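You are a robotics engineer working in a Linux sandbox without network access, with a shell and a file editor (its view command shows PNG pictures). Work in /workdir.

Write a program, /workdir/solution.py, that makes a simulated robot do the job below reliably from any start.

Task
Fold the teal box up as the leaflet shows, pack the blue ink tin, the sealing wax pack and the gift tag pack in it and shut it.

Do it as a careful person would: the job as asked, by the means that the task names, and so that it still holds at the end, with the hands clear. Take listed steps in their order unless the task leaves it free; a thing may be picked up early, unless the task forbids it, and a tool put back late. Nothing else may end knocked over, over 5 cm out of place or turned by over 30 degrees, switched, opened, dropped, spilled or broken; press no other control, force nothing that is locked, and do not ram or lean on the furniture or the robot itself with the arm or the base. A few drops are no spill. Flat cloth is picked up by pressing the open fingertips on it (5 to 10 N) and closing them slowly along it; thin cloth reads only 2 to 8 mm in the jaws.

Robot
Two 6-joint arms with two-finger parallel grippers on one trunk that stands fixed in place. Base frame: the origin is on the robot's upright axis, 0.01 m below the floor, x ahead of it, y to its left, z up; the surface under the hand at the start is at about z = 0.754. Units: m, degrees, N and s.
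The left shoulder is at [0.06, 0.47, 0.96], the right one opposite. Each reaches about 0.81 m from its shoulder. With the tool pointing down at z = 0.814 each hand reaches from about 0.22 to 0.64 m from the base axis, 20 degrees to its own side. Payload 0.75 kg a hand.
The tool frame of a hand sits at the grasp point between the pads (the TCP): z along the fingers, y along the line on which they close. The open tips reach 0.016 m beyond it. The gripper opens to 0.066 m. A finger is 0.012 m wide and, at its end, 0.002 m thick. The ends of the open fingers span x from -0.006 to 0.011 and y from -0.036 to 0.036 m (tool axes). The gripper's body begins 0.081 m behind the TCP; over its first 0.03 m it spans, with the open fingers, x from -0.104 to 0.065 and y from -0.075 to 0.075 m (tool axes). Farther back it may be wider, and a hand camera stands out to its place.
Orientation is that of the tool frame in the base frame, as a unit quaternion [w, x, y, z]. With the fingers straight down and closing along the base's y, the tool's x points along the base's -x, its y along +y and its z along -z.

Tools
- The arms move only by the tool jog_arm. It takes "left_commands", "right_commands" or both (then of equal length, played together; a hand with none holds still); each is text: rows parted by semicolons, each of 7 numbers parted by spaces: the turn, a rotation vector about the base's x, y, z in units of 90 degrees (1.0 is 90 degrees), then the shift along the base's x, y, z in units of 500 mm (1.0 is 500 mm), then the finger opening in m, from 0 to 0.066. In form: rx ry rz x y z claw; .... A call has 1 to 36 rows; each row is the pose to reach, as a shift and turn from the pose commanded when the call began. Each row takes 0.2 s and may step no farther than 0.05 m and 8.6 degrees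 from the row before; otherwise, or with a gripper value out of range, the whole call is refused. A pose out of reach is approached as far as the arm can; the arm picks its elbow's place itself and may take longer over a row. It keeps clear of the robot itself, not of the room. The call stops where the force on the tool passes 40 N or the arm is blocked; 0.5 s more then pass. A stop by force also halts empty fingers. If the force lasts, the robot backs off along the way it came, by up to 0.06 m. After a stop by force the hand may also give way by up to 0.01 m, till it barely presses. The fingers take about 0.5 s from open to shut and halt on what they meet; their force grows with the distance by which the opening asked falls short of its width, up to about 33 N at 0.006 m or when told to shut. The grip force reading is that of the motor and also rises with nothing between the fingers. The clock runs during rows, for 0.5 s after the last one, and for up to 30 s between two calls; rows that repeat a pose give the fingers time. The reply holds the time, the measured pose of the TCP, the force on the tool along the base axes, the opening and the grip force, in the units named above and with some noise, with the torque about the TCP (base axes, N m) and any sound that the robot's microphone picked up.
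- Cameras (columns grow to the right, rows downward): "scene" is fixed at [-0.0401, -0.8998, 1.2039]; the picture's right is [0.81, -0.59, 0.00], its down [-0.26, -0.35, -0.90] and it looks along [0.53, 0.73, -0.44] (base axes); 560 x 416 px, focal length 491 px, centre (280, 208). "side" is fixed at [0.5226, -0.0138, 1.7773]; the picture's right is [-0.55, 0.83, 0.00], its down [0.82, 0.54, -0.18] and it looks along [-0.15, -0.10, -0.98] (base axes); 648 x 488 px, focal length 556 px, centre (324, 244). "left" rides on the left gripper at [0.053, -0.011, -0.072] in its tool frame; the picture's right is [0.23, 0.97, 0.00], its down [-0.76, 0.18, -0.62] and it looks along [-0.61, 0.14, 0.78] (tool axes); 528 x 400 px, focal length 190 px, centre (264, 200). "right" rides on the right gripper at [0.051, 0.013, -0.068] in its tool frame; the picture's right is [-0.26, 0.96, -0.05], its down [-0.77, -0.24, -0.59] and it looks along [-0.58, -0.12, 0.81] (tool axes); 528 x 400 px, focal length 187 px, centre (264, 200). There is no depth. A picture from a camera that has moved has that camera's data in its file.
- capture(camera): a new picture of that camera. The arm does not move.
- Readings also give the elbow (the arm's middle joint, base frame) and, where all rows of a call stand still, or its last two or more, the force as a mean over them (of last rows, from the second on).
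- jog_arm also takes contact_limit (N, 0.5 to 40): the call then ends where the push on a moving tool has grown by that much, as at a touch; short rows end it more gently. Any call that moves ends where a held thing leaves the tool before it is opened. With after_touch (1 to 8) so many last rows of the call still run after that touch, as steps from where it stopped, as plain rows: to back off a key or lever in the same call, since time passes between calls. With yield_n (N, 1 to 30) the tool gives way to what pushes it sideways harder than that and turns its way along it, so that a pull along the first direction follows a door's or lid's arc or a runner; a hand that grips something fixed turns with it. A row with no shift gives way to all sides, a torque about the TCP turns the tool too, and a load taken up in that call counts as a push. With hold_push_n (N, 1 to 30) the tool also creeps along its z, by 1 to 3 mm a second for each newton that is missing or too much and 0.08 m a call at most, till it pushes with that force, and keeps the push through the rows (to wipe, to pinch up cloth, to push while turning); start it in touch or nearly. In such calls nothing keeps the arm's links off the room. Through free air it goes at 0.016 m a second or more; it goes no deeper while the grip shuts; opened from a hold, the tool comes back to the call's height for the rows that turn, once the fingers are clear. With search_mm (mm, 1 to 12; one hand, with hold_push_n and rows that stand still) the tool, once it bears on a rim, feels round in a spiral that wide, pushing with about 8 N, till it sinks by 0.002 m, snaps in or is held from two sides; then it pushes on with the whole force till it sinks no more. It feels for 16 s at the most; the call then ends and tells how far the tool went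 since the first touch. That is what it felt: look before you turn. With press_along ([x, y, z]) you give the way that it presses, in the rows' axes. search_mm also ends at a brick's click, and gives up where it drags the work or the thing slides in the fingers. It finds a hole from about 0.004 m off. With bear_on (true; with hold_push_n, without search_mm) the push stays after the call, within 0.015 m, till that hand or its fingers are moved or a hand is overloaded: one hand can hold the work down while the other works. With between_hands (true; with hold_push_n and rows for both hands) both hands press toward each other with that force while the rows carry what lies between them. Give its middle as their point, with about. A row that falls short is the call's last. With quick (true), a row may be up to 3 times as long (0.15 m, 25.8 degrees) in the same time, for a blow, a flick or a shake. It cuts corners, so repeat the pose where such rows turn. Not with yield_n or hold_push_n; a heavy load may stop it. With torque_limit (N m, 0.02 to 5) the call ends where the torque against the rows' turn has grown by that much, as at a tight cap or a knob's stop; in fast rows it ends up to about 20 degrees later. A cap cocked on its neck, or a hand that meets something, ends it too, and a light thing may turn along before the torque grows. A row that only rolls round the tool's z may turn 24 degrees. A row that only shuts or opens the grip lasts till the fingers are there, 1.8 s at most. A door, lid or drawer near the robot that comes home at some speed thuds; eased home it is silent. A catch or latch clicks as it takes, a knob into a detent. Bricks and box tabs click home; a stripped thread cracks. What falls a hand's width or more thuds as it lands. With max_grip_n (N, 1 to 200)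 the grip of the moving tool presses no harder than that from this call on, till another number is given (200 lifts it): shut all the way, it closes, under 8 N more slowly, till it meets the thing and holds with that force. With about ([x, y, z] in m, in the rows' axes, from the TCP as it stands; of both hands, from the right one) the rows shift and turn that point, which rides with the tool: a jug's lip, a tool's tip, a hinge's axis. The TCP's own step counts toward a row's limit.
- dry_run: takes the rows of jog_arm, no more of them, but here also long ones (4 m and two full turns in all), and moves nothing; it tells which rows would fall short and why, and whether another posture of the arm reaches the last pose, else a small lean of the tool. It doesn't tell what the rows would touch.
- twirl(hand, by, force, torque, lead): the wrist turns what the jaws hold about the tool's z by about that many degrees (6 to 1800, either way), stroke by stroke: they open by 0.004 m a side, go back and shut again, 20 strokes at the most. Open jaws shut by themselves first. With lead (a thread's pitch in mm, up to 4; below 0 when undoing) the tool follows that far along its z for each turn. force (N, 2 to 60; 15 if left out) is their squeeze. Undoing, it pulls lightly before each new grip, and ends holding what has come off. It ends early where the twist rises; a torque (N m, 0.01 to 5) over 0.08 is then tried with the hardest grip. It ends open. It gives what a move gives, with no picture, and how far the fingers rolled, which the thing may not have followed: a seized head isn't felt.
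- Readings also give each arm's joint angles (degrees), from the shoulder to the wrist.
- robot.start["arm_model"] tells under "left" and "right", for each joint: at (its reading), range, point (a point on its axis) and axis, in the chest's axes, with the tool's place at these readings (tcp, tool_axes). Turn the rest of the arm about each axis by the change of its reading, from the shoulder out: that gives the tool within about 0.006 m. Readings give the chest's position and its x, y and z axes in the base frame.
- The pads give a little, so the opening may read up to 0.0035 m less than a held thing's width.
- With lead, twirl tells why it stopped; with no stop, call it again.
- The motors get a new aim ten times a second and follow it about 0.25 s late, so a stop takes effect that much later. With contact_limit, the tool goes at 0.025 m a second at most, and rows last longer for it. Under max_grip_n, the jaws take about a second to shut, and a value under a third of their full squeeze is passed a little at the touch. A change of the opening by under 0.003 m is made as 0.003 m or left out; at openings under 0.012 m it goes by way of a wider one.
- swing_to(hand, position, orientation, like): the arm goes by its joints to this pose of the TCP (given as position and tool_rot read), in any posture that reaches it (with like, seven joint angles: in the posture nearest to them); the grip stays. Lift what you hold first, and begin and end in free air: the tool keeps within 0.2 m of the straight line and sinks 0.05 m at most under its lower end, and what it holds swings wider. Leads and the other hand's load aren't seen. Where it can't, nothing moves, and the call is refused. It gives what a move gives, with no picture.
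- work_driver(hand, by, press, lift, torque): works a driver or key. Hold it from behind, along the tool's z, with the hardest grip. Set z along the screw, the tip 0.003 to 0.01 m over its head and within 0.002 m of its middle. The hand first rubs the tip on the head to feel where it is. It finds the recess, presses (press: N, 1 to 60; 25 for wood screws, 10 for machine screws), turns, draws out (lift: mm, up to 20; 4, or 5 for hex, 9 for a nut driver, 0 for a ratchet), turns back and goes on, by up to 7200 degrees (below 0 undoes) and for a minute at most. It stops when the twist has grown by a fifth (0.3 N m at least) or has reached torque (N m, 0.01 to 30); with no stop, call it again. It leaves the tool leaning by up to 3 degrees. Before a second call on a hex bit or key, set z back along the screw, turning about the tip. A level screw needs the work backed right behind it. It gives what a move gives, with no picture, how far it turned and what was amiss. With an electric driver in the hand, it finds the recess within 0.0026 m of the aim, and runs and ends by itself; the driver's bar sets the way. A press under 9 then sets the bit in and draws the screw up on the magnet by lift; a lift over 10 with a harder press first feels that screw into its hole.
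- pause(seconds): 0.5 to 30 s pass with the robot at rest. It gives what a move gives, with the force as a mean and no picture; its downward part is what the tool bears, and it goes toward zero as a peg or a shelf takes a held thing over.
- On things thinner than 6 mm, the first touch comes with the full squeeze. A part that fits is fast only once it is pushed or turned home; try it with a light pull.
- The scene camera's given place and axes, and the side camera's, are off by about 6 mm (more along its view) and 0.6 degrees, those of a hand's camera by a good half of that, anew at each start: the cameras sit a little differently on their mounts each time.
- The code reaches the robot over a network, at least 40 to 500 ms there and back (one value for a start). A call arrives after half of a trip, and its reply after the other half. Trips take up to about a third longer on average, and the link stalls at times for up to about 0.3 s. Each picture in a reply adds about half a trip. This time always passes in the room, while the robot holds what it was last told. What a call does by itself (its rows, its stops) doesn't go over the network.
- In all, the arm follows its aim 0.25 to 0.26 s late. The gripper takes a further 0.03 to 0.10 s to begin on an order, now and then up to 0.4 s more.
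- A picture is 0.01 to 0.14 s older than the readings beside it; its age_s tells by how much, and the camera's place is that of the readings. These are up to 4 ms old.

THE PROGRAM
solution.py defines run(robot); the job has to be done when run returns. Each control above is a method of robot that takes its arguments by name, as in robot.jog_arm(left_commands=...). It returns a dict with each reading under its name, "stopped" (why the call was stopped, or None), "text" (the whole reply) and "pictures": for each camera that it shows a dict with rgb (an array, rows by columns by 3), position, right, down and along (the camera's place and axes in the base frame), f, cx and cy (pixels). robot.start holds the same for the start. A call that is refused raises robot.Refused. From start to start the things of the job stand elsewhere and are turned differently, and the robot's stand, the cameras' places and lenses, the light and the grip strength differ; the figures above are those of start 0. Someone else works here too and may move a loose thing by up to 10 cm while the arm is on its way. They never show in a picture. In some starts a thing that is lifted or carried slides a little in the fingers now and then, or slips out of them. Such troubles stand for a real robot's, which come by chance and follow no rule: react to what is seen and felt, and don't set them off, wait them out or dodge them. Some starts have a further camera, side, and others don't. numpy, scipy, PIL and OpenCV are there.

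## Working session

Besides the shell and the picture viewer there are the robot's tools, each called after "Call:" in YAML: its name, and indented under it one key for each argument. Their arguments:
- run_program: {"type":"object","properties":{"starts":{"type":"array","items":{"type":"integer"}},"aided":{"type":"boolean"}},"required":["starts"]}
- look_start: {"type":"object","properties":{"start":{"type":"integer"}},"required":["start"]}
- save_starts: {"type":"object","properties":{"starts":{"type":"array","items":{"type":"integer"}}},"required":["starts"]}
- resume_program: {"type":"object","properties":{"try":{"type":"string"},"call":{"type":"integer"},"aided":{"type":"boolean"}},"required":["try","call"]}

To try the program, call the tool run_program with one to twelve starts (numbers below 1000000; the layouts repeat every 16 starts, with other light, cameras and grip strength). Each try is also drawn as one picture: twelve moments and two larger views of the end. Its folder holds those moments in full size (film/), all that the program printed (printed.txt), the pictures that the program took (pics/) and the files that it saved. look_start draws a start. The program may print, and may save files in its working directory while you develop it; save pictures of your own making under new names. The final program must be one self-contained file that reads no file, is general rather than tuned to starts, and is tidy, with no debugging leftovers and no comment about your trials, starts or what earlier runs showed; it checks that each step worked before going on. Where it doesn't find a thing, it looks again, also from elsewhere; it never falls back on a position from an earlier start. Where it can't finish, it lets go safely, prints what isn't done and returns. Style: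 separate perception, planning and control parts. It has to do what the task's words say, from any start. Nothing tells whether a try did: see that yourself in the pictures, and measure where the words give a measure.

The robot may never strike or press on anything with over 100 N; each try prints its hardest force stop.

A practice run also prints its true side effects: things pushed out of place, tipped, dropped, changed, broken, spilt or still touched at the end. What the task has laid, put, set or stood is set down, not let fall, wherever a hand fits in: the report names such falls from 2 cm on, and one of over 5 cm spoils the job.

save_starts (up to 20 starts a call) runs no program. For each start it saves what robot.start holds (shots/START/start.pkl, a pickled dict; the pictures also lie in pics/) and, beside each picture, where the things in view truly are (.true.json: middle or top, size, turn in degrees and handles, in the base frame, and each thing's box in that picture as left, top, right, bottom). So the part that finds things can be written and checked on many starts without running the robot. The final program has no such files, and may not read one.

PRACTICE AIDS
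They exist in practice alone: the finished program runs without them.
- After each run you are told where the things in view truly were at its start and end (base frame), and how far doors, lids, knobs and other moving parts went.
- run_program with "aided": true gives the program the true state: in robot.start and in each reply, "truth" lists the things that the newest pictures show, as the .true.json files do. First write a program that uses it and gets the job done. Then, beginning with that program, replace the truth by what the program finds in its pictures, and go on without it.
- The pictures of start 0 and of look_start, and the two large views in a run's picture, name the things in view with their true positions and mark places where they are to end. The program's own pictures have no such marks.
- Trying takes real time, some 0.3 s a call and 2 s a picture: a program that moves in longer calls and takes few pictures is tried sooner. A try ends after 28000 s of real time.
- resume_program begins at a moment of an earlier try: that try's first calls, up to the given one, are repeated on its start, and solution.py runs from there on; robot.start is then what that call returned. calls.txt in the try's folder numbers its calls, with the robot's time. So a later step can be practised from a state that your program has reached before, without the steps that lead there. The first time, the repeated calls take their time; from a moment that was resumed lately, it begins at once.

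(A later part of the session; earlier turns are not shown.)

```bash
cd /workdir && cat src/f_strokes.py
```

```text
# ======================================================================================
# Planning: the strokes that fold the box (millimetres)
# ======================================================================================

SIDES = {"far": 1, "near": -1}


def stance(box, place, yaw, lean=0.0, width=0.0, press=0.0, sideways=0.0):
    """Fingertips at a place in the box frame. The hand leans to the front, and to the far side."""
    axes = turn(EX, -lean) @ turn(EY, sideways) @ turn(EZ, yaw) @ DOWN
    return Mark(box.frame @ pose(axes, vec(*place) * MM), width * MM, press)


def on_panel(box, name, x, y):
    """Where a point of the flat blank now is, in the box frame."""
    return apply(inverse(box.frame) @ box.place[name], vec(x, y, CARD / 2) * MM) / MM


class Hold:
    """A hand's way in to holding the card, and the same way out."""

    def __init__(self, arm, *marks):
        self.mark = marks[-1]
        self.approach, self.take = Travel(arm, marks[0]), Move(arm, *marks[1:], speed=BRISK)
        self.release = Move(arm, *marks[-2::-1], speed=BRISK)
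        self.begin, self.end = [self.approach, self.take], [self.release, Travel(arm)]


def pin(box, arm, x, y, yaw, lean, width=50, press=20):
    """Both fingertips bear down on flat card."""
    down = stance(box, (x, y, CARD + 5 * abs(np.sin(np.radians(lean)))), yaw, lean, width)
    return Hold(arm, down.raised(0.07), down.raised(0.004), down, down.pressed(press))


def wall_grip(box, arm, side, y, yaw, lean=0):
    """The fingers hold a side wall by its faces."""
    around = stance(box, on_panel(box, side + " side", 126 * SIDES[side], y), yaw, lean, 30)
    return Hold(arm, around.raised(0.045), around, around.opened(0))


def slides(box, hands, displacement):
    """Ways to move the box over the table: by a raised side wall, else under the fingertips."""
    moved = box.moved(displacement @ box.frame)

    def carried(cost, hold, arm, *how):
        here, there = hold(box, arm, *how), hold(moved, arm, *how)
        return Plan([*here.begin, Move(arm, there.mark), there.release], cost)

    for arm, yaw, lean in product(hands.arms, (90, -90), (0, 30)):
        for side in SIDES:
            if box.angles[side + " side"] > 70:
                yield carried(1e-4 * lean, wall_grip, arm, side, 0, yaw, lean * arm.side)
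        yield carried(0.022 + 1e-4 * lean, pin, arm, 0, -30, yaw, lean * arm.side, 66, 6)


class Fold:
    """One hand's strokes at a crease whose parent panel lies on the table.

    The inner fingertip pins the parent, `inset` from the crease. The hand tilts inward about it,
    and the outer finger carries the panel round. The card springs back by about half, so each
    stroke starts with the inner fingertip farther in and goes farther round.
    """

    PRESS = 20.0
    MAX_TILT = 48.0

    def __init__(self, box, name, arm, along, flipped):
        self.frame = box.crease(name) @ shift(along * MM * EY)
        self.depth, self.angle, self.arm = PANELS[name].depth, box.angles[name], arm
        self.roll = turn(EZ, 180 * flipped)

    def mark(self, inset, tilt, width, press=PRESS, lift=0.0, squeeze=0.0):
        axes = turn(EY, -tilt) @ turn(EZ, 90) @ DOWN
        height = CARD / 2 + lift + 2 * np.sin(np.radians(max(tilt, 0)))
        middle = vec(-inset, 0, height) - axes[:, 1] * width / 2
        return Mark(self.frame @ pose(axes @ self.roll, middle * MM), (width - squeeze) * MM, press)

    def outer_face(self, inset, angle, radius):
        """A point of the panel's outer face, as seen from the inner fingertip."""
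        return polar(radius, angle) + polar(CARD / 2, angle - 90) + vec(inset, -CARD / 2)

    def span(self, inset):
        return self.outer_face(inset, self.angle, self.depth)[0]

    def carry_edge(self, inset, last, tilt=0.0):
        """(tilt, width) pairs that keep the panel's edge on one spot of the outer finger."""
        spot = self.outer_face(inset, self.angle, self.depth) @ polar(1, tilt + 90)
        for angle in np.linspace(self.angle, last, int((last - self.angle) / 7) + 2):
            edge = self.outer_face(inset, angle, self.depth)
            tilt = bearing(edge) - np.degrees(np.arcsin(min(1, spot / np.linalg.norm(edge))))
            tilt = min(tilt, self.MAX_TILT)
            yield tilt, edge @ polar(1, tilt) - 0.09 * edge @ polar(1, tilt + 90)

    def carry_face(self, inset, last):
        """(tilt, width) pairs that keep the outer fingertip on one spot of the panel's face."""
        for angle in np.linspace(85, last, 8):
            spot = self.outer_face(inset, angle, 0.63 * self.depth) - vec(0, 1)
            yield bearing(spot), np.linalg.norm(spot)

    def stroke(self, last):
        if self.angle < 20:
            return self.pinch()
        return self.by_edge(min(last, 120, self.angle + 75)) if self.angle < 55 else self.by_face(last)

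    def pinch(self):
        """The flat panel is lifted by friction: its cut edge is squeezed while the hand tilts."""
        inset = min(14, 63 - self.depth)
        span = self.span(inset)
        tilt = -np.degrees(2.9 / span)
        arc = list(self.carry_edge(inset, self.angle + 52, tilt))
        up = [self.mark(inset, t, w - min(t / 8, 4), 26 - t / 6, squeeze=9) for t, w in arc[2:]]
        back = [self.mark(inset, arc[-1][0], arc[-1][1] + 6, 10),
                self.mark(inset, arc[-1][0] - 20, 66, 10)]
        return [*self.enter(inset, tilt, min(66, span + 5)),
                Move(self.arm, self.mark(inset, tilt, span, squeeze=8), speed=SLOW, grip=6),
                Move(self.arm, self.mark(inset, tilt + 4, span, 26, squeeze=8), speed=SLOW, grip=6,
                     gauge=True),
                Move(self.arm, self.mark(inset, tilt + 6, span, 26, squeeze=12), speed=SLOW, grip=14),
                Move(self.arm, *up, speed=(0.01, 4), grip=14), self.leave(inset, back)]

    def by_edge(self, last):
        inset = min(24, 63 - self.span(0))
        path = [self.mark(inset, *pair) for pair in self.carry_edge(inset, last)]
        return [*self.enter(inset, 0, min(66, self.span(inset) + 6)),
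                Move(self.arm, *path, speed=BRISK), self.leave(inset, path[:3:-1])]

    def by_face(self, last):
        inset = min(self.depth - 4, 68 - self.span(0))
        path = [self.mark(inset, *pair)
                for pair in ((15, min(66, inset + 24)), *self.carry_face(inset, last))]
        return [*self.enter(inset, 0, 66), Move(self.arm, *path, speed=BRISK, hold=10),
                self.leave(inset, path[::-1])]

    def enter(self, inset, tilt, width):
        top = self.depth * np.sin(np.radians(min(self.angle, 90))) + 12
        first = min(inset, width - self.span(0) - 4)
        return [Travel(self.arm, self.mark(first, tilt, width, 0, top)),
                Move(self.arm, self.mark(first, tilt, width, 0, max(top - 20, 4)),
                     self.mark((first + inset) / 2, tilt, width, 0, 2),
                     self.mark(inset, tilt, width, 0), self.mark(inset, tilt, width))]

    def leave(self, inset, back):
        return Move(self.arm, *back, self.mark(inset, 0, 66, 5), self.mark(inset, 0, 66, 0),
                    self.mark(inset, 0, 66, 0, 8), self.mark(15, 0, 66, 0, self.depth + 12),
                    speed=BRISK)


def folds(box, hands, name, last):
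    places = (0, 25, -25, 52, -52) if name.endswith("side") else (0, 22, -22)
    for arm, along, flipped in product(hands.arms, places, (0, 1)):
        yield Plan(Fold(box, name, arm, along, flipped).stroke(last), 1e-4 * abs(along))


def ear_twists(box, hands, name):
    """One hand pins the blank; the other takes an ear by its faces and turns it far in."""
    side, end, _ = name.split()
    s, (e, last, hold) = SIDES[side], {"front": (1, 142, 15), "back": (-1, 155, 8)}[end]
    wall, first = side + " side", box.angles[name]
    places = {angle: on_panel(box.folded({name: angle, wall: 86}), name, 124 * s, 114 * e)
              for angle in np.linspace(first, last, 19)}
    for arm, yaw in product(hands.arms, (90, -90)):
        around = stance(box, on_panel(box, name, 124 * s, 114 * e), yaw + s * e * first, width=30)
        grip = Hold(arm, around.raised(0.045), around, around.opened(0))
        arc = {angle: stance(box, place, yaw + s * e * angle) for angle, place in places.items()}
        back = [mark for angle, mark in arc.items() if angle > 88][::-1]
        free = back[-1].opened(0.025)
        helper = hands.other(arm)
        for x, pin_yaw, lean in product((0, -50 * s), (90, -90), (30, 42)):
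            held = pin(box, helper, x, 172 * helper.side, pin_yaw, lean * helper.side)
            yield Plan([grip.approach, *held.begin, grip.take,
                        Move(arm, *arc.values(), speed=(0.01, 9), hold=hold),
                        Move(arm, *back, free, free.raised(0.045), speed=(0.012, 9)), *held.end],
                       4e-5 * abs(x) + 1e-4 * lean)


def rocks(box, hands):
    """The front panels are pinned and the rest is tipped up, which breaks the crease between."""
    hinge = box.frame @ shift(PANELS["front wall"].crease[:3, 3])
    for side, yaw, x, pin_yaw, lean in product(SIDES, (90, -90), (0, 30), (90, -90), (28, 42)):
        grip = wall_grip(box, hands.right, side, -25, yaw)
        held = pin(box, hands.left, -x * SIDES[side], 112, pin_yaw, lean, press=18)
        arc = [Mark(pose(turn(hinge[:3, 0], -angle / 2) @ grip.mark.tip[:3, :3],
                         (hinge @ pose(turn(EX, -angle)) @ inverse(hinge) @ grip.mark.tip)[:3, 3]), 0)
               for angle in np.linspace(0, 54, 7)]
        yield Plan([grip.approach, *held.begin, grip.take, Move(hands.right, *arc, hold=6),
                    Move(hands.right, *arc[:2:-1]), *held.end, Move(hands.right, *arc[2::-1]),
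                    grip.release], 0.006 * (side == "far") + 1e-4 * (x + lean))


class FrontRoll:
    """The left hand raises the front wall and rolls its upper panels over, down to the slots."""

    def __init__(self, box, hands, yaw, sideways):
        self.box, self.hands, self.yaw, self.sideways = box, hands, yaw, sideways

    @staticmethod
    def spot(wall, roll, along):
        """(y, z) on the inner wall's outer face, given the front wall's angle and the roll."""
        return (vec(81.6, CARD / 2) + polar(PANELS["front wall"].depth, wall)
                + polar(PANELS["wall top"].depth, wall + min(roll, 90))
                + polar(along, wall + roll) + polar(CARD / 2, wall + roll - 90))

    def middle(self, place, lean, width, press=0):
        return stance(self.box, (0, *place), self.yaw, lean, width, press, self.sideways)

    def inner_tip(self, place, lean, width, press=0):
        return self.middle(place + polar(width / 2, -lean), lean, width, press)

    def astride(self, roll):
        inner = self.spot(91, roll, 40)
        across = vec(82.5, 17) - inner
        return self.inner_tip(inner, max(4, -bearing(across)), np.linalg.norm(across), 3)

    def script(self):
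        arm, first = self.hands.left, self.box.angles["front wall"]
        held = pin(self.box, self.hands.right, 0, -15, -90, -28, 10, 22)
        walls = np.linspace(first, 90, 8)
        under = [self.spot(wall, 0, 47) - polar(23, max(wall, 68)) + (2, 0) for wall in walls]
        lift = [self.inner_tip(place, min(45, 35 + (wall - first) / 2), 4)
                for wall, place in zip(walls, under)]
        bend = [self.inner_tip(vec(y, z), 42, 66, press)
                for y, z, press in ((72, 85, 0), (62, 81, 1), (57, 72, 3), (57, 63, 4), (57, 55, 5))]
        low = 78.2, 14
        ratchet = [Move(arm, self.middle(low, 4, 10), self.middle(low, 4, 0)),
                   Move(arm, *[self.middle(low, -6, 0, 6)] * 3, speed=(0.004, 1.5)),
                   Move(arm, self.middle(low, -3, 15), self.middle(low, 4, 15))]
        return [Travel(arm, self.inner_tip(under[0] + (35, 55), 35, 4)), *held.begin,
                Move(arm, self.inner_tip(under[0] + (15, 3), 35, 4), *lift),
                *[Move(arm, mark) for mark in bend[:-1]], Move(arm, bend[-1], hold=2),
                Move(arm, self.inner_tip(vec(33, 56), 38, 66, 2)), Move(arm, self.astride(92)),
                *held.end,
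                *[Move(arm, self.astride(roll - 7), self.astride(roll))
                  for roll in (110, 125, 140, 152)],
                *ratchet * 3, Move(arm, self.middle(low, 0, 60), self.middle((78, 80), 0, 60))]


def front_rolls(box, hands):
    for yaw, sideways in product((0, 180), (0, -12, -24)):
        yield Plan(FrontRoll(box, hands, yaw, sideways).script(), 8e-4 * abs(sideways))


def tab_presses(box, hands):
    """Both fingertips bear down on the front wall's top, which drives the tabs home."""
    for arm, yaw in product(hands.arms, (90, -90)):
        top = stance(box, (0, 77, 57), yaw, width=40)
        yield Plan([Travel(arm, top.raised(0.025)), Move(arm, top, top.pressed(20), hold=5),
                    Move(arm, top, top.raised(0.025))])


def steady(box, arm, side):
    """A hand that leans out of the lid's way holds a side wall down."""
    marks = [stance(box, (94.5 * SIDES[side], y, z), -90, 42, 22)
             for y, z in ((130, 78), (68, 66), (45, 32))]
    return Hold(arm, *marks, marks[-1].opened(0), marks[-1].opened(0).pressed(8))


def back_raisings(box, hands):
    """The right hand takes the lid by its flap and swings it up, and the back wall with it."""
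    def mark(wall, lid, yaw, width=0, out=0):
        raised = box.folded({"back wall": wall, "lid": lid})
        lean = box.angles["lid flap"] - 90 + 0.85 * wall
        return stance(box, on_panel(raised, "lid flap", 0, -310 - out), yaw, lean, width)

    first, lid = box.angles["back wall"], box.angles["lid"]
    for side, yaw in product(SIDES, (0, 180)):
        held = steady(box, hands.left, side)
        grip = Hold(hands.right, mark(first, lid, yaw, 30, 45), mark(first, lid, yaw, 30),
                    mark(first, lid, yaw))
        up = [mark(wall, min(10, (wall - first) / 2), yaw) for wall in np.linspace(first, 90, 10)]
        down = [mark(wall, (wall - 45) / 5, yaw) for wall in (80, 68, 56, 45)]
        yield Plan([grip.approach, *held.begin, grip.take,
                    Move(hands.right, *up, speed=(0.015, 5), hold=12),
                    Move(hands.right, *down, mark(45, 0, yaw, 30), mark(45, 0, yaw, 30, 45),
                         speed=(0.015, 5)), *held.end])


def on_lid(wall, lid, along):
    """(y, z) on the lid's outer face."""
    return (vec(-81.6, CARD / 2) + polar(PANELS["back wall"].depth, 180 - wall)
            + polar(along, 180 - wall - lid) + polar(CARD / 2, 270 - wall - lid))


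def shuttings(box, hands):
    """The right hand pushes the lid over from behind while the left one tucks its flap in."""
    def push(place, lean, press=0):
        return stance(box, (0, *(place - polar(5, lean))), -90, -lean, 50, press)

    def tuck(place):
        return stance(box, (0, *place), -90, 45, 50)

    left, right = hands.arms
    behind = [on_lid(wall, 0, 153) - polar(22, 180 - max(wall, 57))
              for wall in np.linspace(box.angles["back wall"], 90, 6)]
    over = [push(on_lid(91, lid, 120), 50 - 0.3 * lid) for lid in (15, 30, 45, 56, 66, 72, 78)]
    edge = [vec(-81.6, 55) + polar(153, 24) + polar(44, 24 - flap) - polar(14, 68) + (5, -2)
            for flap in np.linspace(box.angles["lid flap"], 85, 5)]
    shut = push(on_lid(90, 90, 120), 27)
    for side in SIDES:
        held = steady(box, left, side)
        yield Plan([Travel(right, push(behind[0] + (-50, 70), 50)), *held.begin,
                    Move(right, *[push(place, 50) for place in (behind[0] + (-40, 0), *behind)],
                         *over[:3], speed=(0.012, 5)),
                    held.release, Move(left, tuck((130, 85))), Move(right, *over[3:5]),
                    Move(left, tuck(edge[0] + (15, 0)), *map(tuck, edge), tuck((76, 70)),
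                         tuck((69, 75))),
                    Move(right, *over[5:]), Move(left, tuck((100, 80)), tuck((160, 110)), speed=FAST),
                    Move(right, shut, shut.pressed(8), hold=15), Travel(left),
                    Move(right, shut, shut.raised(0.06))])
```

```bash
cd /workdir && cat src/h_job.py; cat exp/dev.py exp/a.py; cat mk
```

```text
# ======================================================================================
# The job
# ======================================================================================

class Bench:
    """Ties perception, planning and control together: knows where things are, and gets about."""

    def __init__(self, robot):
        self.robot, self.hands = robot, Hands(robot)
        self.eyes = {arm: Eye(arm, robot.start["pictures"][arm.name]) for arm in self.hands.arms}
        self.box = self.room = None

    def tops(self):
        """The height of whatever a travelling hand has to pass over."""
        tops = np.where(Grid.points(0)[..., 0] < TRUNK[0], TRUNK[1], 0)
        return np.max([tops, self.room.tops(), Grid.tops(self.box)], 0) if self.room else tops

    def travel(self, arm, mark=None):
        arm.press_gain = 1.0
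        mark = mark or Mark(pose(DOWN, (0.3, 0.4 * arm.side, 1.0)))
        if gap(arm.goal.tip, mark.tip) > (1e-4, 0):
            self.hands.follow(arm, route(arm, mark, self.tops()), FAST)

    def perform(self, script):
        """Play a script. If it is stopped, let go and tell so."""
        try:
            self.travel(self.hands.other(script[0].arm))
            for move in script:
                if isinstance(move, Travel):
                    self.travel(move.arm, *move.marks)
                else:
                    self.hands.run(move)
            return True
        except Stopped:
            self.let_go()
            return False

    def let_go(self):
        """Open both hands, draw them back out of the work and park them."""
        arms = sorted(self.hands.arms, key=lambda arm: -arm.tip[2, 3])
        for arm in arms:
            with suppress(Stopped):
                if arm.tip[2, 3] < 0.99:
                    here = Mark(arm.tip)
                    back = Mark(here.tip @ shift(-0.03 * EZ)).raised(0.04)
                    self.hands.follow(arm, [here, Mark(within_reach(arm, back.tip))], WORK)
        for arm in arms:
            with suppress(Stopped):
                self.travel(arm)

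    def picture(self, arm):
        return self.eyes[arm].view(self.robot.capture(camera=arm.name)["pictures"][arm.name])

    def pictures(self, arm, marks):
        views = []
        for mark in marks:
            with suppress(Stopped):
                self.travel(self.hands.other(arm))
                self.travel(arm, mark)
            views.append(self.picture(arm))
        return views

    def overview(self):
        """Pictures of the whole working area from high above."""
        return [view for arm in self.hands.arms for view in self.pictures(arm, [
            Mark(within_reach(arm, pose(turn(EZ, 60 * arm.side) @ DOWN, (x, y * arm.side, 1.03))))
            for x, y in ((0.33, 0.08), (0.42, 0.2), (0.4, 0.36))])]

    def survey(self):
        """Find the blank, calibrate both arms on it, and map the table."""
        for arm in self.hands.arms:
            self.hands.settle(arm)
        for arm in sorted(self.hands.arms, key=lambda arm: -abs(arm.tip[1, 3])):
            self.travel(arm)
        flat = Box(shift(0.745 * EZ))
        rough = spot_box([View(picture) for picture in self.robot.start["pictures"].values()], flat)
        for _ in range(3):
            if rough:
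                views = [view for arm in self.hands.arms
                         for view in self.pictures(arm, survey_poses(arm, rough.frame))]
                self.box, met = calibrate(list(self.eyes.values()), views, rough)
                if np.median(met) > 0.45:
                    break
            rough = spot_box(self.overview(), flat)
        else:
            raise Unfinished("the flat box was not found")
        self.room = Room(views, self.box)
        self.packs = {name: spot_pack(views, name, self.room.z, self.room.to_edge > -0.03)
                      for name in PACKS}
        self.room.note(filter(None, self.packs.values()))

    def look(self, arms, frame, unsure, height=0.2):
        """See where the box is now, from over a place on it; unsure as for track."""
        local = inverse(self.box.frame) @ frame
        for attempt in range(3):
            views = self.pictures(*viewpoints(arms, self.room, self.box.frame @ local,
                                              height + 0.03 * attempt, 0.08))
            self.box, met = track(views, self.box, unsure)
            if met > 0.42:
                return
            if attempt:
                self.box = spot_box(self.overview(), self.box) or self.box
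        raise Unfinished("the box can't be made out")

    def look_at(self, arm, name, low, high):
        self.look([arm], self.box.crease(name), {name: (low, high)})

    def arrange(self, plans):
        """The best plan for a step; plans(box, hands) lists them. Slides the box where needed."""
        for _ in range(3):
            plan, move, room = choose(list(plans(self.box, self.hands)), self.room,
                                      displacements(self.box, self.room))
            if np.allclose(move, np.eye(4)):
                break
            slide = choose(list(slides(self.box, self.hands, move)), self.room)[0]
            if self.perform(slide.script):
                self.box = self.box.moved(move @ self.box.frame)
            self.look([plan.arm], self.box.frame, {})
        else:
            plan, _, room = choose(list(plans(self.box, self.hands)), self.room)
        if room < -0.015:
            raise Unfinished("the hands have no room for it")
        return plan


class Job(Bench):
    """The steps. Each is repeated until the cameras show that it has worked."""

    def steps(self):
        ears = [f"{side} {end} ear" for end in ("back", "front") for side in SIDES]
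        return [("find the box", self.survey),
                ("fold the sides up", self.fold_sides),
                *[(f"fold the {ear} in", partial(self.fold_ear, ear)) for ear in ears],
                ("start the front wall", self.start_front),
                ("lock the front wall", self.lock_front),
                ("fold the lid's wings", self.fold_wings),
                ("fold the lid's flap", partial(self.fold, "lid flap", 42, 98)),
                ("fold the back wall up", self.raise_back),
                *[(f"pack the {name}", partial(self.pack, name)) for name in PACKS],
                ("shut the lid", self.shut)]

    def until(self, name, goal, tries):
        """Counts the attempts at a crease until it rests at that angle."""
        for attempt in range(tries):
            if self.box.angles[name] >= goal:
                return
            yield attempt
        if self.box.angles[name] < goal - 6:
            raise Unfinished(f"the {name} doesn't stay folded")

    def fold(self, name, goal, last):
        for _ in self.until(name, goal, 14):
            plan = self.arrange(partial(folds, name=name, last=last))
            before = self.box.angles[name]
            self.perform(plan.script)
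            self.box = self.box.folded({name: min(before + 28, goal + 5)})
            self.look_at(plan.arm, name, before - 6, min(before + 48, goal + 18))

    def fold_sides(self):
        def ease(name):
            return choose(list(folds(self.box, self.hands, name, 138)), self.room)[2]
        for name in sorted((side + " side" for side in SIDES), key=ease, reverse=True):
            self.fold(name, 77, 138)

    def fold_wings(self):
        for side in SIDES:
            self.fold(side + " wing", 88, 161)

    def fold_ear(self, name):
        for _ in self.until(name, 76, 4):
            plan = self.arrange(partial(ear_twists, name=name))
            self.perform(plan.script)
            corner = self.box.frame @ shift(PANELS[name].crease[:3, 3] * (0.6, 0.8, 0))
            self.look([plan.arm], corner @ pose(turn(EZ, 90)), {name: (-12, 108)})

    def start_front(self):
        for _ in self.until("front wall", 18, 4):
            self.perform(self.arrange(rocks).script)
            self.look_at(self.hands.left, "front wall", -3, 42)

    def lock_front(self):
        self.perform(self.arrange(front_rolls).script)
        self.box = self.box.folded({"front wall": 90, "wall top": 82, "inner wall": 98})
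        self.look_at(self.hands.left, "front wall", 45, 93)
        self.perform(self.arrange(tab_presses).script)

    def raise_back(self):
        for _ in self.until("back wall", 30, 3):
            self.perform(self.arrange(back_raisings).script)
            self.box = self.box.folded({"back wall": 45})
            self.look([self.hands.right], self.box.crease("back wall"), {"back wall": (0, 66)}, 0.3)

    def pack(self, name):
        pass

    def shut(self):
        self.perform(self.arrange(shuttings).script)


def run(robot):
    job = Job(robot)
    steps = job.steps()
    try:
        while steps:
            steps[0][1]()
            del steps[0]
    except (Unfinished, Stopped, robot.Refused) as trouble:
        print(f"Stopped: {trouble}. Not done: {'; '.join(name for name, _ in steps)}.")
    job.let_go()


# ---- development harness (not part of the final program)
import pickle, os, time, glob, traceback
np.set_printoptions(precision=1,suppress=True,linewidth=200)
import builtins
def print(*a,**k):
    with open('log.txt','a') as f: builtins.print(*a,file=f,**k)
class Rec:
    def __init__(self, robot):
        self._r=robot; self.start=robot.start; self.Refused=robot.Refused; self.n=0; self.truth={}
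        self._f=open('log.pkl','wb'); self._dump('start',{},robot.start); self.last=robot.start
    def _dump(self,name,kw,r):
        self.now={t['name'].replace('teal box ','').replace('left','far').replace('right','near').replace('lid wing','wing'):t for t in r.get('truth') or []}; self.truth.update(self.now)
        q=dict(r); q['pictures']={k:{a:b for a,b in v.items() if a!='rgb' or name=='start'} for k,v in r.get('pictures',{}).items()}
        pickle.dump((self.n,name,kw,q,None),self._f); self._f.flush()
    def note(self,kind,data): pickle.dump((self.n,kind,{},{},data),self._f); self._f.flush()
    def __getattr__(self,name):
        f=getattr(self._r,name)
        def g(**kw):
            self.n+=1
            try: r=f(**kw)
            except self.Refused as e: print(self.n,'REFUSED',name,str(e)[:200]); raise
            self._dump(name,kw,r); self.last=r
            for l in r['text'].split('\n'):
                if any(k in l for k in ('stopped','out of reach','heard')): print('   !',self.n,l.replace('approached as far as the arm can','').split(';')[0].split('(the readings')[0][:150],flush=True)
            return r
        return g
REF={'teal box':('centre',0,0),'back wall':('pivot',0,-81.6),'front wall':('pivot',0,81.6),'far side':('pivot',94,0),'near side':('pivot',-94,0),'inside':('top',0,-1.8)}
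def short(n): return ''.join(w[0] for w in n.split()).upper() if ' ' in n and 'wing' not in n else n[0]+'wing' if 'wing' in n else n
def true_frame(T,z):
    pts=[(complex(*r[1:])/1000,complex(*T[n][r[0]][:2])) for n,r in REF.items() if n in T]
    if len(pts)<2: return None
    a,b=np.array(pts).T
    ang=np.angle(np.sum((b-b.mean())*np.conj(a-a.mean()))+(0.004*np.exp(1j*np.radians(T['teal box']['yaw']+180)) if 'teal box' in T else 0)); o=b.mean()-a.mean()*np.exp(1j*ang)
    return pose(rot(EZ*ang),[o.real,o.imag,z])
_track=track; _choose=choose; J=None; VERBOSE=set(); SNAP=set(); STOP_AFTER=None
def track(views,box,unsure):
    new,met=_track(views,box,unsure); r=J.robot; r.note('track',(len(views),box.frame,box.angles,unsure,new.frame,new.angles,met))
    B=true_frame(r.now,box.frame[2,3]); d=inverse(box.frame)@new.frame; s='  %d met %.2f moved %.0f %.0f %.0f'%(r.n,met,*(d[:2,3]*1000),bearing(d[:2,0]))
    if B is not None: e=inverse(B)@new.frame; s+=' err %.0f %.0f %.1f'%(*(e[:2,3]*1000),bearing(e[:2,0]))
    for n,a in new.angles.items():
        t=r.truth.get(n,{}).get('now',np.nan)
        if n in unsure or (abs(a-t)>7 and n in r.now): s+=' %s %.0f/%.0f'%(short(n),a,t)
    print(s,flush=True); return new,met
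def choose(plans,room,options=STAY):
    p,m,l=_choose(plans,room,options); F=m@J.box.frame
    print(' [%s%d %.0f%s]'%(p.arm.name[0],plans.index(p),l*1000,'' if np.allclose(m,np.eye(4)) else ' -> %.0f %.0f %.0f'%(*(F[:2,3]*1000),bearing(F[:2,0]))),end=''); return p,m,l
_run=Hands.run; shown={}
def say(label,arm=None):
    r=J.robot; s=''
    for n,t in r.now.items():
        if 'now' in t and abs(shown.get(n,0)-t['now'])>1.2: shown[n]=t['now']; s+=' %s=%.0f'%(short(n),t['now'])
    B=true_frame(r.now,J.box.frame[2,3])
    if B is not None: d=inverse(J.box.frame)@B; s+=' | box %.0f %.0f %.0f'%(*(d[:2,3]*1000),bearing(d[:2,0]))+(' tilt %s'%r.now['teal box']['tilt'] if r.now.get('teal box',{}).get('tilt') else '')
    if arm: R=J.box.frame[:3,:3].T; s+=' | %s e %.0f %.0f %.0f w%.0f F %.0f %.0f %.0f'%(arm.name[0],*(R@(arm.tip-arm.goal.tip)[:3,3]*1000),arm.opening*1000,*(R@arm.force))
    print('    ',r.n,label,s,flush=True)
def _vrun(self,move):
    _run(self,move)
    if any(v in J.label for v in SNAP): J.robot.capture(camera='scene')
    if any(v in J.label for v in VERBOSE): say('',move.arm)
Hands.run=_vrun
def plain(o,skip): return {k:((v.tip,v.width,v.press) if isinstance(v,Mark) else v) for k,v in o.__dict__.items() if k not in skip}
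def key(r): return '%.1f_%.3f'%(r['t'],r['left_position'][0]+r['right_position'][1])
def checkpoint(k):
    r=J.hands.take(J.robot.pause(seconds=0.5))
    pickle.dump(dict(k=k,n=J.robot.n,arms=[plain(a,('kin',)) for a in J.hands.arms],eyes=[plain(e,('arm',)) for e in J.eyes.values()],box=(J.box.frame,J.box.angles),room=J.room.__dict__,
        packs={n:p and (p.frame,p.size) for n,p in J.packs.items()}),open('state_%s.pkl'%key(r),'wb')); print('MARK call',J.robot.n,'t',r['t'],flush=True)
def run(robot):
    global J
    robot=Rec(robot); k=0
    if robot.start.get('t',0)>0:
        st=pickle.load(open(sorted(glob.glob('/workdir/runs/*/state_%s.pkl'%key(robot.start)))[-1],'rb')); k=st['k']; robot.n=st['n']
        z=pickle.load(open('/workdir/shots/0/start.pkl','rb')); robot.start={'arm_model':z['arm_model'],**robot.start,'pictures':z['pictures']}
        J=Job(robot)
        for a,d,e in zip(J.hands.arms,st['arms'],st['eyes']): a.__dict__.update(d); a.goal=Mark(*a.goal); J.eyes[a].__dict__.update(e)
        J.box=Box(*st['box']); J.room=Room.__new__(Room); J.room.__dict__.update(st['room']); J.packs={n:p and Pack(n,*p) for n,p in st['packs'].items()}
    else: J=Job(robot)
    try:
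        for k,(J.label,step) in list(enumerate(J.steps()))[k:]:
            print('==',J.label,end=': '); step()
            if k==0: print('z %.4f'%J.room.z,[(n[:4],p and (p.frame[:2,3]*1000).round()) for n,p in J.packs.items()])
            checkpoint(k+1)
            if STOP_AFTER and STOP_AFTER in J.label: break
    except Exception as e: print('\nFAILED',traceback.format_exc()[-700:] if not isinstance(e,Unfinished) else e)
    J.let_go(); builtins.print(J.label,'|',open('log.txt').read()[-120:])
VERBOSE={'lock','start the front','back wall','shut'}
#!/bin/bash
cd /workdir; cat src/*.py exp/dev.py exp/$1.py > solution.py; python3 -m py_compile solution.py
```

```bash
cd /workdir && cat src/d_perception.py; cat lib.py; cat last py
```

```text
# ======================================================================================
# Perception
# ======================================================================================

def camera_pose(picture):
    axes = np.array([picture["right"], picture["down"], picture["along"]]).T
    return pose(Rotation.from_matrix(axes).as_matrix(), picture["position"])


def sample(image, pixels):
    """Values at an (n, m, 2) array of pixel positions; NaN outside the picture."""
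    return cv2.remap(image, pixels.astype(np.float32), None, cv2.INTER_LINEAR,
                     borderValue=(np.nan,) * 3)


class View:
    """A picture and the place that it was taken from."""

    NEAR = 0.015

    def __init__(self, picture):
        self.rgb = cv2.GaussianBlur(picture["rgb"].astype(np.float32), (0, 0), 0.7) + 4
        self.hue = self.rgb / self.rgb.sum(2, keepdims=True)
        self.teal = 1 - 3 * self.hue[..., 0]
        self.focal, self.centre = picture["f"], vec(picture["cx"], picture["cy"]) - 0.5
        self.pose = camera_pose(picture)
        self.hidden = np.zeros(self.teal.shape, bool)
        self.field = None      # 1 on the thing sought, -1 or less beside it, NaN where hidden

    def hide(self, solid):
        self.hidden |= cv2.dilate(self.paint(solid), np.ones((11, 11), np.uint8)) > 0

    def seek(self, image, beside, on):
        """Look for a thing by its value in this image, and by that of its background."""
        field = np.clip(2 * (image - beside) / (on - beside) - 1, -2, 1)
        self.field = np.where(self.hidden, np.nan, field).astype(np.float32)

    def project(self, points):
        local = (points - self.pose[:3, 3]) @ self.pose[:3, :3]
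        return self.centre + self.focal * local[..., :2] / np.maximum(local[..., 2:], 1e-3)

    def ahead(self, points):
        return (points - self.pose[:3, 3]) @ self.pose[:3, 2] > self.NEAR

    def on_level(self, pixels, z):
        """Where the rays through these pixels meet that height."""
        rays = np.c_[(pixels - self.centre) / self.focal, np.ones(len(pixels))]
        rays = rays @ self.pose[:3, :3].T
        return self.pose[:3, 3] + rays * (z - self.pose[2, 3]) / np.minimum(rays[:, 2:], -1e-3)

    def paint(self, solid, scale=1):
        """The pixels where the solid would show its colour."""
        def corners(points):
            return np.int32(((self.project(points) + 0.5) * scale - 0.5) * 8)
        mask = np.zeros(np.multiply(self.teal.shape, scale), np.uint8)
        pixels, ahead = corners(solid.points), self.ahead(solid.points)
        for part in solid.parts:
            if ahead[part].sum() > 2:
                cv2.fillConvexPoly(mask, cv2.convexHull(pixels[part[ahead[part]]]), 1, shift=3)
        quads = solid.blemishes(self.pose[:3, 3])
        for quad in corners(quads[self.ahead(quads).all(1)]):
            cv2.fillConvexPoly(mask, quad, 0, shift=3)
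        return mask

    def overlap(self, solid):
        return np.nansum(self.field[self.paint(solid) > 0])

    def outline(self, solid):
        """The solid's points that lie on an edge in the picture, and the outward normals there."""
        pixels = self.project(solid.points)
        along = self.project(solid.points + solid.halves) - pixels
        normals = along[:, ::-1] * (1, -1) / (np.linalg.norm(along, axis=1, keepdims=True) + 1e-9)
        probes = (np.array([pixels - 0.7 * normals, pixels + 0.7 * normals]) + 0.5) * 3 - 0.5
        inner, outer = cv2.remap(self.paint(solid, 3), probes.astype(np.float32), None,
                                 cv2.INTER_NEAREST, borderMode=cv2.BORDER_REPLICATE).astype(int)
        seen = np.isfinite(sample(self.field, pixels[None])[0]) & self.ahead(solid.points)
        index = np.flatnonzero((inner != outer) & seen)
        return index, pixels[index], (normals * (inner - outer)[:, None])[index]

    def match(self, solid, reach):
        """Search along the normals: point numbers, edge pixels, normals, and which were found."""
        index, pixels, normals = self.outline(solid)
        if not len(index):
            return index, pixels, normals, np.zeros(0, bool)
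        steps = np.arange(-reach - 2, reach + 2.1, 0.5)
        values = sample(self.field, pixels[:, None] + normals[:, None] * steps[:, None])
        drop, steps = np.nan_to_num(values[:, :-4] - values[:, 4:], nan=-1), steps[2:-2]
        before, here, after = drop[:, :-2], drop[:, 1:-1], drop[:, 2:]
        peaks = np.where((here >= before) & (here > after) & (np.minimum(before, after) > 0),
                         np.minimum(here, 1), 0)
        best = np.arange(len(index)), np.argmax(peaks / (1 + (steps[1:-1] / reach) ** 2), 1)
        a, b, c = before[best], here[best], after[best]
        offsets = steps[1:-1][best[1]] + 0.25 * (a - c) / np.minimum(a - 2 * b + c, -1e-6)
        return index, pixels + normals * offsets[:, None], normals, peaks[best] > 0.4


def fit_edges(views, model, spread, reaches):
    """The parameters that lay a model's edges on those in the pictures.

    model(x) returns the solid, and may set the views' poses. spread is how far each parameter is
    likely to be from zero. Also returns, for each view, the share of the edges that were met.
    """
    x = np.zeros(len(spread))
    for reach in reaches:
        solid = model(x)
        matches = [view.match(solid, reach) for view in views]
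        found = np.concatenate([match[3] for match in matches])
        miss = edge_misses(views, solid, matches)
        slopes = np.array([edge_misses(views, model(x + 0.01 * step), matches) - miss
                           for step in np.diag(spread)]) / 0.01
        change = np.zeros(len(x))
        for _ in range(10):
            weighted = slopes * 0.1 * found / ((reach / 5) ** 2 + (miss + change @ slopes) ** 2)
            change = -np.linalg.solve(weighted @ slopes.T + np.eye(len(x)),
                                      weighted @ miss + x / spread)
        x = x + change * spread
    met = found & (np.abs(edge_misses(views, model(x), matches)) < 1.5)
    ends = np.cumsum([len(match[0]) for match in matches])[:-1]
    return x, np.array([part.sum() / (len(part) + 5) for part in np.split(met, ends)])


def edge_misses(views, solid, matches):
    return np.concatenate([((view.project(solid.points[index]) - pixels) * normals).sum(1)
                           for view, (index, pixels, normals, _) in zip(views, matches)])


def climb(score, steps, halvings):
    """The parameters with the best score near zero, by ever finer steps in each."""
    x, best = np.zeros(len(steps)), score(np.zeros(len(steps)))
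    for k in range(halvings + 1):
        moves = np.vstack([np.diag(steps), -np.diag(steps)]) / 2 ** k
        for _ in range(12):
            last = best
            for move in moves:
                value = score(x + move)
                if value > best:
                    x, best = x + move, value
            if best == last:
                break
    return x


class Grid:
    """The table as a picture from above: rows along x, columns along y."""

    STEP, CORNER, SHAPE = 0.004, vec(0.05, -0.8), (200, 375)

    @classmethod
    def points(cls, z):
        xy = np.indices(cls.SHAPE).transpose(1, 2, 0) * cls.STEP + cls.CORNER
        return np.dstack([xy, np.full(cls.SHAPE, z)])

    @classmethod
    def of(cls, view, image, z):
        points = cls.points(z)
        image = np.where(view.hidden, np.nan, image).astype(np.float32)
        return sample(image, np.where(view.ahead(points)[..., None], view.project(points), -9))

    @classmethod
    def cells(cls, points):
        cell = np.round((points[..., :2] - cls.CORNER) / cls.STEP).astype(int)
        return tuple(np.moveaxis(np.clip(cell, 0, np.subtract(cls.SHAPE, 1)), -1, 0))

    @classmethod
    def tops(cls, solid):
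        """The z of the highest part of the solid over each cell; 0 beside it."""
        tops = np.zeros(cls.SHAPE, np.float32)
        cells, z = np.int32(cls.cells(solid.points)).T[:, ::-1], solid.points[:, 2]
        for part in sorted(solid.parts, key=lambda part: z[part].max()):
            cv2.fillConvexPoly(tops, cv2.convexHull(cells[part]), z[part].max())
        return tops

    @classmethod
    def distances(cls, mask):
        """How far each cell is from the marked ones; negative among them."""
        outside, inside = (cv2.distanceTransform(np.uint8(m), cv2.DIST_L2, 5).clip(0.5, 999)
                           for m in (~mask, mask))
        return (outside - inside) * cls.STEP


def disc(radius):
    return cv2.getStructuringElement(cv2.MORPH_ELLIPSE, (2 * radius + 1,) * 2)


def quantile(maps, share):
    """For each cell, over those maps that show it."""
    ordered = np.sort(maps, 0)
    rank = np.ceil((np.isfinite(ordered).sum(0) - 1).clip(0) * share - 0.49).astype(int)
    return np.take_along_axis(ordered, rank[None], 0)[0]


def spot(evidence, thing, yaws, band):
    """The thing, moved to where the evidence best fills a band (cells) inside its outline."""
    points, best, found = Grid.points(thing.frame[2, 3]), 0.55, None
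    evidence = np.clip(np.nan_to_num(evidence), -1, 1).astype(np.float32)
    size = int(np.linalg.norm(thing.points - thing.frame[:3, 3], axis=1).max() / Grid.STEP) + 5
    for yaw in yaws:
        inside = np.float32(Grid.tops(thing.moved(level_pose(*points[size, size], yaw))) > 0)
        inside = inside[:2 * size + 1, :2 * size + 1]
        on = inside - cv2.erode(inside, np.ones((3, 3)), iterations=band)
        off = cv2.dilate(inside, disc(4)) - on
        fit = cv2.filter2D(evidence, -1, on / on.sum() - off / off.sum(),
                           borderType=cv2.BORDER_REPLICATE)
        if fit.max() > best:
            best = fit.max()
            found = thing.moved(level_pose(*points.reshape(-1, 3)[fit.argmax()], yaw))
    spot.best = best
    return found


def spot_box(views, box):
    maps = [np.clip((Grid.of(view, view.teal, box.frame[2, 3]) - 0.15) / 0.08, -1, 1)
            for view in views]
    return spot(np.nansum(maps, 0), box, range(-75, 76, 3), 99)


class Eye:
    """The camera on one hand."""

    SPREAD = np.r_[[2] * 6, [0.005] * 3, [0.006] * 2, [0.006] * 3]

    def __init__(self, arm, picture):
        self.arm = arm
        self.given = inverse(arm.tool) @ camera_pose(picture)
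        self.offset, self.twist = np.zeros(3), np.zeros(3)     # by which the given mount is off
        self.table, self.card = 0.0, 0.3                      # their tealness in this camera

    def mount(self):
        return TIP @ pose(rot(self.twist)) @ shift(self.offset - TIP[:3, 3]) @ self.given

    def view(self, picture):
        view = View(picture)
        view.eye, view.opening = self, self.arm.opening
        view.q = self.arm.kin.inverse(view.pose @ inverse(self.given))
        return self.prepare(view)

    def prepare(self, view):
        view.pose, view.hidden = self.mount(), np.zeros_like(view.hidden)
        view.hide(FINGERS.at(view.opening))
        self.locate(view)
        view.hide(SHELF)
        view.seek(view.teal, self.table, self.card)
        return view

    def locate(self, view):
        view.pose = self.arm.true_tool(view.q) @ self.mount()

    def find_fingers(self, views):
        """Correct the mount by where the open fingers stand in the pictures."""
        view, fingers = views[0], FINGER_ENDS.at(views[0].opening)
        light = np.percentile([v.rgb.mean(2) for v in views], 70, axis=0)
        view.pose = self.given
        on = view.paint(fingers) > 0
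        ends = fingers.points[fingers.points[:, 2] > -0.008]
        near = view.paint(Solid(ends, None, [np.arange(len(ends))]))
        view.hidden = cv2.dilate(near, np.ones((31, 31), np.uint8)) == 0
        view.seek(light, np.percentile(light[~on & ~view.hidden], 40), np.median(light[on]))

        def model(x):
            return fingers.placed(shift(-x))
        self.offset = fit_edges([view], model, vec(5, 5, 5) * MM, (10, 6, 4, 2, 2))[0]

    def learn_colours(self, views, box):
        kernel, card, table = np.ones((9, 9), np.uint8), [], []
        for view in views:
            mask = view.paint(box)
            rim = cv2.dilate(mask, kernel, iterations=2) > cv2.dilate(mask, kernel)
            card += [view.teal[(cv2.erode(mask, kernel) > 0) & ~view.hidden]]
            table += [view.teal[rim & ~view.hidden]]
        self.card, self.table = np.median(np.concatenate(card)), np.median(np.concatenate(table))


def calibrate(eyes, views, rough):
    """Fit both arms' errors and the flat blank's place to pictures of it from many postures."""
    def model(x):
        for eye, errors in zip(eyes, x[4:].reshape(len(eyes), -1)):
            eye.arm.calibration, eye.twist = errors[:11], errors[11:]
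        for view in views:
            view.eye.locate(view)
        return rough.moved(rough.frame @ level_pose(*x[:4]))

    for eye in eyes:
        eye.find_fingers([view for view in views if view.eye is eye])
    for view in views:
        view.eye.prepare(view)
    rough = slide_to_fit(views[::3], rough)
    for eye in eyes:
        eye.learn_colours([view for view in views if view.eye is eye], rough)
    for view in views:
        view.eye.prepare(view)
    spread = np.r_[0.03, 0.03, 0.01, 5, np.tile(Eye.SPREAD, len(eyes))]
    x, met = fit_edges(views, model, spread, (30, 22, 15, 10, 6, 3, 2, 2))
    box = model(x)
    for eye in eyes:
        eye.learn_colours([view for view in views if view.eye is eye], box)
    return box, met


def slide_to_fit(views, box):
    def moved(x):
        return box.moved(box.frame @ level_pose(x[0], x[1], 0, x[2]))
    return moved(climb(lambda x: overlap(views, moved(x)), (0.016, 0.016, 6), 3))


def overlap(views, solid):
    return sum(view.overlap(solid) for view in views)


def track(views, box, unsure):
    """The box as these pictures show it, and the share of its edges that were met.

    unsure gives, for the creases that may have changed much, the range to search.
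    """
    for _ in range(2 if unsure else 1):
        box = slide_to_fit(views, box)
        for name, (low, high) in unsure.items():
            box = max((box.folded({name: angle}) for angle in np.arange(low, high + 1, 3)),
                      key=lambda candidate: overlap(views, candidate))
    parents = {PANELS[name].parent for name in unsure}
    names = [name for name in box.angles
             if name in unsure or name in parents or PANELS[name].parent in unsure]

    def model(x):
        angles = {name: box.angles[name] + change for name, change in zip(names, x[3:])}
        return Box(box.frame @ level_pose(x[0], x[1], 0, x[2]), {**box.angles, **angles})
    x, met = fit_edges(views, model, np.r_[0.01, 0.01, 3, [3] * len(names)], (8, 5, 3, 2))
    return model(x), met.mean()


def spot_pack(views, name, z, region):
    """A pack's rough place within a region of the grid, by its coloured edges; or None."""
    kind, points, maps = PACKS[name], Grid.points(z + 0.019), []
    for view in views:
        tint = np.where(view.hidden, 1, view.hue @ kind.tint)
        view.seek(cv2.morphologyEx(tint, cv2.MORPH_TOPHAT, disc(10)), 0.02, 0.12)
        ray = view.pose[:3, 3] - points
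        steep = np.hypot(ray[..., 0], ray[..., 1]) < 0.9 * ray[..., 2]
        maps.append(np.where(steep, Grid.of(view, view.field, z + 0.019), np.nan))
    evidence = np.nan_to_num(quantile(maps, 0.7), nan=-1)
    return spot(np.where(region, evidence, -1), Pack(name, shift((z + 0.003) * EZ), kind.size),
                range(0, 180, 5), 2)


def measure_pack(views, rough):
    """A spotted pack's exact place and size, and the share of its edges that were met."""
    def model(x):
        return Pack(rough.name, rough.frame @ level_pose(*x[:4]), rough.size + x[4:])
    x, met = fit_edges(views, model, vec(0.01, 0.01, 0.002, 8, 0.005, 0.004, 0.001), (8, 5, 3, 2))
    return model(x), met.max()


class Room:
    """Maps of the table: where it ends, and what stands on it."""

    SLOPE = polar(1, 35)      # the one tall thing near the work is the leaflet, which leans back
    TRAY, PACK = 0.014, 0.023

    def __init__(self, views, box):
        self.z = box.frame[2, 3]
        self.free = self.bare_table(views, box)
        hull = cv2.convexHull(cv2.findNonZero(np.uint8(self.free)))
        self.to_edge = -Grid.distances(cv2.fillConvexPoly(np.uint8(self.free), hull, 1) > 0)
        self.note([])

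    def bare_table(self, views, box):
        """The cells round the blank that have the table's colour in most views."""
        to_blank = Grid.distances(Grid.tops(box) > 0)
        rim, maps = (to_blank > 0.008) & (to_blank < 0.025), []
        for eye in {view.eye for view in views}:
            seen = np.array([[Grid.of(view, image, self.z)
                              for image in (view.hue @ vec(-1, 1, 0), np.log(view.rgb[..., 1]))]
                             for view in views if view.eye is eye])
            maps += list(seen - np.nanmedian(seen[..., rim], (0, 2))[:, None, None])
        green, light = quantile(maps, 0.7)
        free = (green > -0.02) & (green < 0.04) & (light > -0.6) | (to_blank < 0.008)
        free = cv2.morphologyEx(cv2.medianBlur(np.uint8(free), 5), cv2.MORPH_OPEN, disc(3))
        patches = cv2.connectedComponents(free)[1]
        return patches == patches[Grid.cells(box.frame[:3, 3])]

    def note(self, packs):
        """What is next to the packs is their tray; all other things count as tall."""
        self.to_packs = Grid.distances(sum(map(Grid.tops, packs), np.zeros(Grid.SHAPE)) > 0)
        taken, by_packs = ~self.free & (self.to_edge > 0), self.to_packs < 0.09
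        self.to_tray = Grid.distances(taken & by_packs)
        self.to_tall = Grid.distances(~self.free & ~by_packs & (np.cumsum(self.free, 0) > 15))

    def clearance(self, points, low_things=True):
        """How far these points are from the things on the table."""
        cells, height = Grid.cells(points), points[..., 2] - self.z
        clear = self.SLOPE[0] * self.to_tall[cells] + self.SLOPE[1] * height
        if low_things:
            for beside, top in ((self.to_tray, self.TRAY), (self.to_packs, self.PACK)):
                clear = np.minimum(clear, np.maximum(beside[cells], 2 * (height - top)))
        return clear

    def tops(self):
        tall = -self.to_tall * self.SLOPE[0] / self.SLOPE[1]
        low = self.PACK * (np.minimum(self.to_tray, self.to_packs) < 0)
        return self.z + np.maximum(tall.clip(0, 0.3), low)
import pickle,glob,sys,json
from PIL import Image
for f in sorted(glob.glob('/workdir/src/*.py')): exec(compile(open(f).read(),f,'exec'))
np.set_printoptions(precision=2,suppress=True,linewidth=200)
def load(run):
    out=[]
    with open(f'/workdir/runs/{run}/log.pkl','rb') as f:
        while True:
            try: out.append(pickle.load(f))
            except Exception: break
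    files=sorted([f for f in glob.glob(f'/workdir/runs/{run}/pics/*.png')],key=lambda f:int(f.split('/')[-1].split('_')[0]))
    caps=[o for o in out if o[1]=='capture']
    for o,f in zip(caps,files[len(files)-len(caps):]):
        for p in o[3]['pictures'].values(): p['file']=f
    return out
def meas(r,h):
    q=r[h+'_tool_rot']; return pose(Rotation.from_quat(q[1:]+q[:1]).as_matrix(), r[h+'_position'])
def getpic(r):
    p=dict(list(r['pictures'].values())[0]); p['rgb']=np.array(Image.open(p['file']).convert('RGB')); return p
def trueframe(i):
    T={}
    for f in glob.glob(f'/workdir/shots/{i}/pics/*.true.json'):
        for t in json.load(open(f))['things']: T[t['name'].replace('teal box ','')]=t
    ref={'back wall':((0,-108.3),(0,-81.6)),'front wall':((0,108.1),(0,81.6)),'inner wall':((0,167.5),(0,141.3)),'left side':((120.5,0),(94,0)),'right side':((-120.5,0),(-94,0)),'wall top':((0,138),(0,134.5)),
    'left back ear':((120.5,-107.5),(121.3,-78.3)),'right back ear':((-120.5,-107.5),(-121.3,-78.3)),'left front ear':((120.5,107.5),(121.3,78.3)),'right front ear':((-120.5,107.5),(-121.3,78.3))}
    A=[];B=[]
    for n,(c,p) in ref.items():
        if n in T: A+=[c,p];B+=[T[n]['centre'],T[n]['pivot']]
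    A=np.array(A)/1000;B=np.array(B);a=A[:,0]+1j*A[:,1];b=B[:,0]+1j*B[:,1]
    ang=np.angle(np.sum((b-b.mean())*np.conj(a-a.mean()))); o=b.mean()-a.mean()*np.exp(1j*ang)
    z=(sum(T['teal box']['foot_top_z'])+T['teal box']['centre'][2])/3-0.0015
    return pose(rot(EZ*ang),[o.real,o.imag,z]),T
def survey(run):
    i=int(run.split('start')[1]); L=load(run); st=L[0][3] if 'rgb' in L[0][3]['pictures']['left'] else pickle.load(open(f'/workdir/shots/{i}/start.pkl','rb'))
    eyes=[Eye(Arm(h,st),st['pictures'][h]) for h in ('left','right')]
    views=[e.view(getpic(l[3])) for e in eyes for l in [l for l in L if l[1]=='capture' and l[2]['camera']==e.arm.name][:10]]
    rough=spot_box([View(st['pictures'][c]) for c in ('scene','left','right')],Box(shift(.745*EZ)))
    box,met=calibrate(eyes,views,rough); return eyes,views,box,met

def lastrun(start): return sorted(glob.glob(f'/workdir/runs/*_start{start}'))[-1].split('/')[-1]
def restore(run):
    """eyes, room as calibrated in that run (or the latest of that start that has a checkpoint)"""
    import os
    fs=glob.glob(f'/workdir/runs/{run}/state_*.pkl') or sorted(glob.glob(f'/workdir/runs/*_{run.split("_")[1]}/state_*_*.pkl'))
    st=pickle.load(open(fs[-1],'rb')); z=pickle.load(open('/workdir/shots/0/start.pkl','rb')); eyes={}
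    for h,d,e in zip(('left','right'),st['arms'],st['eyes']):
        a=Arm(h,z); E=Eye(a,z['pictures'][h]); a.__dict__.update(d); a.goal=Mark(*a.goal); E.__dict__.update(e); eyes[h]=E
    room=Room.__new__(Room); room.__dict__.update(st['room']); return eyes,room,st
REF={'teal box':('centre',0,0),'back wall':('pivot',0,-81.6),'front wall':('pivot',0,81.6),'far side':('pivot',94,0),'near side':('pivot',-94,0),'inside':('top',0,-1.8)}
def named(r): return {t['name'].replace('teal box ','').replace('left','far').replace('right','near').replace('lid wing','wing'):t for t in r.get('truth') or []}
def true_frame(T,z):
    pts=[(complex(*r[1:])/1000,complex(*T[n][r[0]][:2])) for n,r in REF.items() if n in T]
    if len(pts)<2: return None
    a,b=np.array(pts).T
    ang=np.angle(np.sum((b-b.mean())*np.conj(a-a.mean()))+(0.004*np.exp(1j*np.radians(T['teal box']['yaw']+180)) if 'teal box' in T else 0)); o=b.mean()-a.mean()*np.exp(1j*ang)
    return pose(rot(EZ*ang),[o.real,o.imag,z])
def looks(run,only=None):
    """every track() call of a run: call number, views, prior box, unsure, result, true box"""
    eyes,room,st=restore(run); caps=[]; ang={}; w={'left':OPEN,'right':OPEN}; B=None
    for n,name,kw,r,note in load(run):
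        for h in w: w[h]=r.get(h+'_width',w[h])
        T=named(r); ang.update({k:t['now'] for k,t in T.items() if k in PANELS}); F=true_frame(T,room.z); B=B if F is None else F
        if name=='capture': caps.append((kw['camera'],r,dict(w)))
        if name=='track' and (only is None or n in only):
            views=[]
            for c,r,ww in [c for c in caps if c[0] in w][-note[0]:]: eyes[c].arm.opening=ww[c]; views.append(eyes[c].view(getpic(r)))
            yield n,views,Box(*note[1:3]),note[3],Box(*note[4:6]),Box(note[4] if B is None else B,ang)
def overlay(v,*solids,k=1):
    im=cv2.resize((255*((v.rgb-4).clip(0,255)/255)**.8).astype('u1'),None,fx=k,fy=k); im[cv2.resize(np.uint8(v.hidden),None,fx=k,fy=k)>0,2]=90
    for s,c in zip(solids,((255,0,0),(255,255,0),(255,0,255))):
        for p in v.outline(s)[1]: cv2.circle(im,tuple(np.int32((p+.5)*k*8-4)),8,c,-1,shift=3)
    return im
def sheet(ims,cols):
    ims=list(ims)
    while len(ims)%cols: ims.append(ims[0]*0)
    Image.fromarray(np.vstack([np.hstack(ims[i:i+cols]) for i in range(0,len(ims),cols)])).save('/workdir/tmp/m.png')
#!/bin/bash
# last [start]: printed output of the newest run(s)
cd /workdir; n=$(ls runs | sort | tail -1 | cut -d_ -f1); for d in runs/${n}_start${1:-*}; do echo "#### $d"; cut -c1-220 $d/log.txt; done
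#!/bin/bash
PYTHONPATH=/workdir:$PYTHONPATH exec python3 "$@"
```

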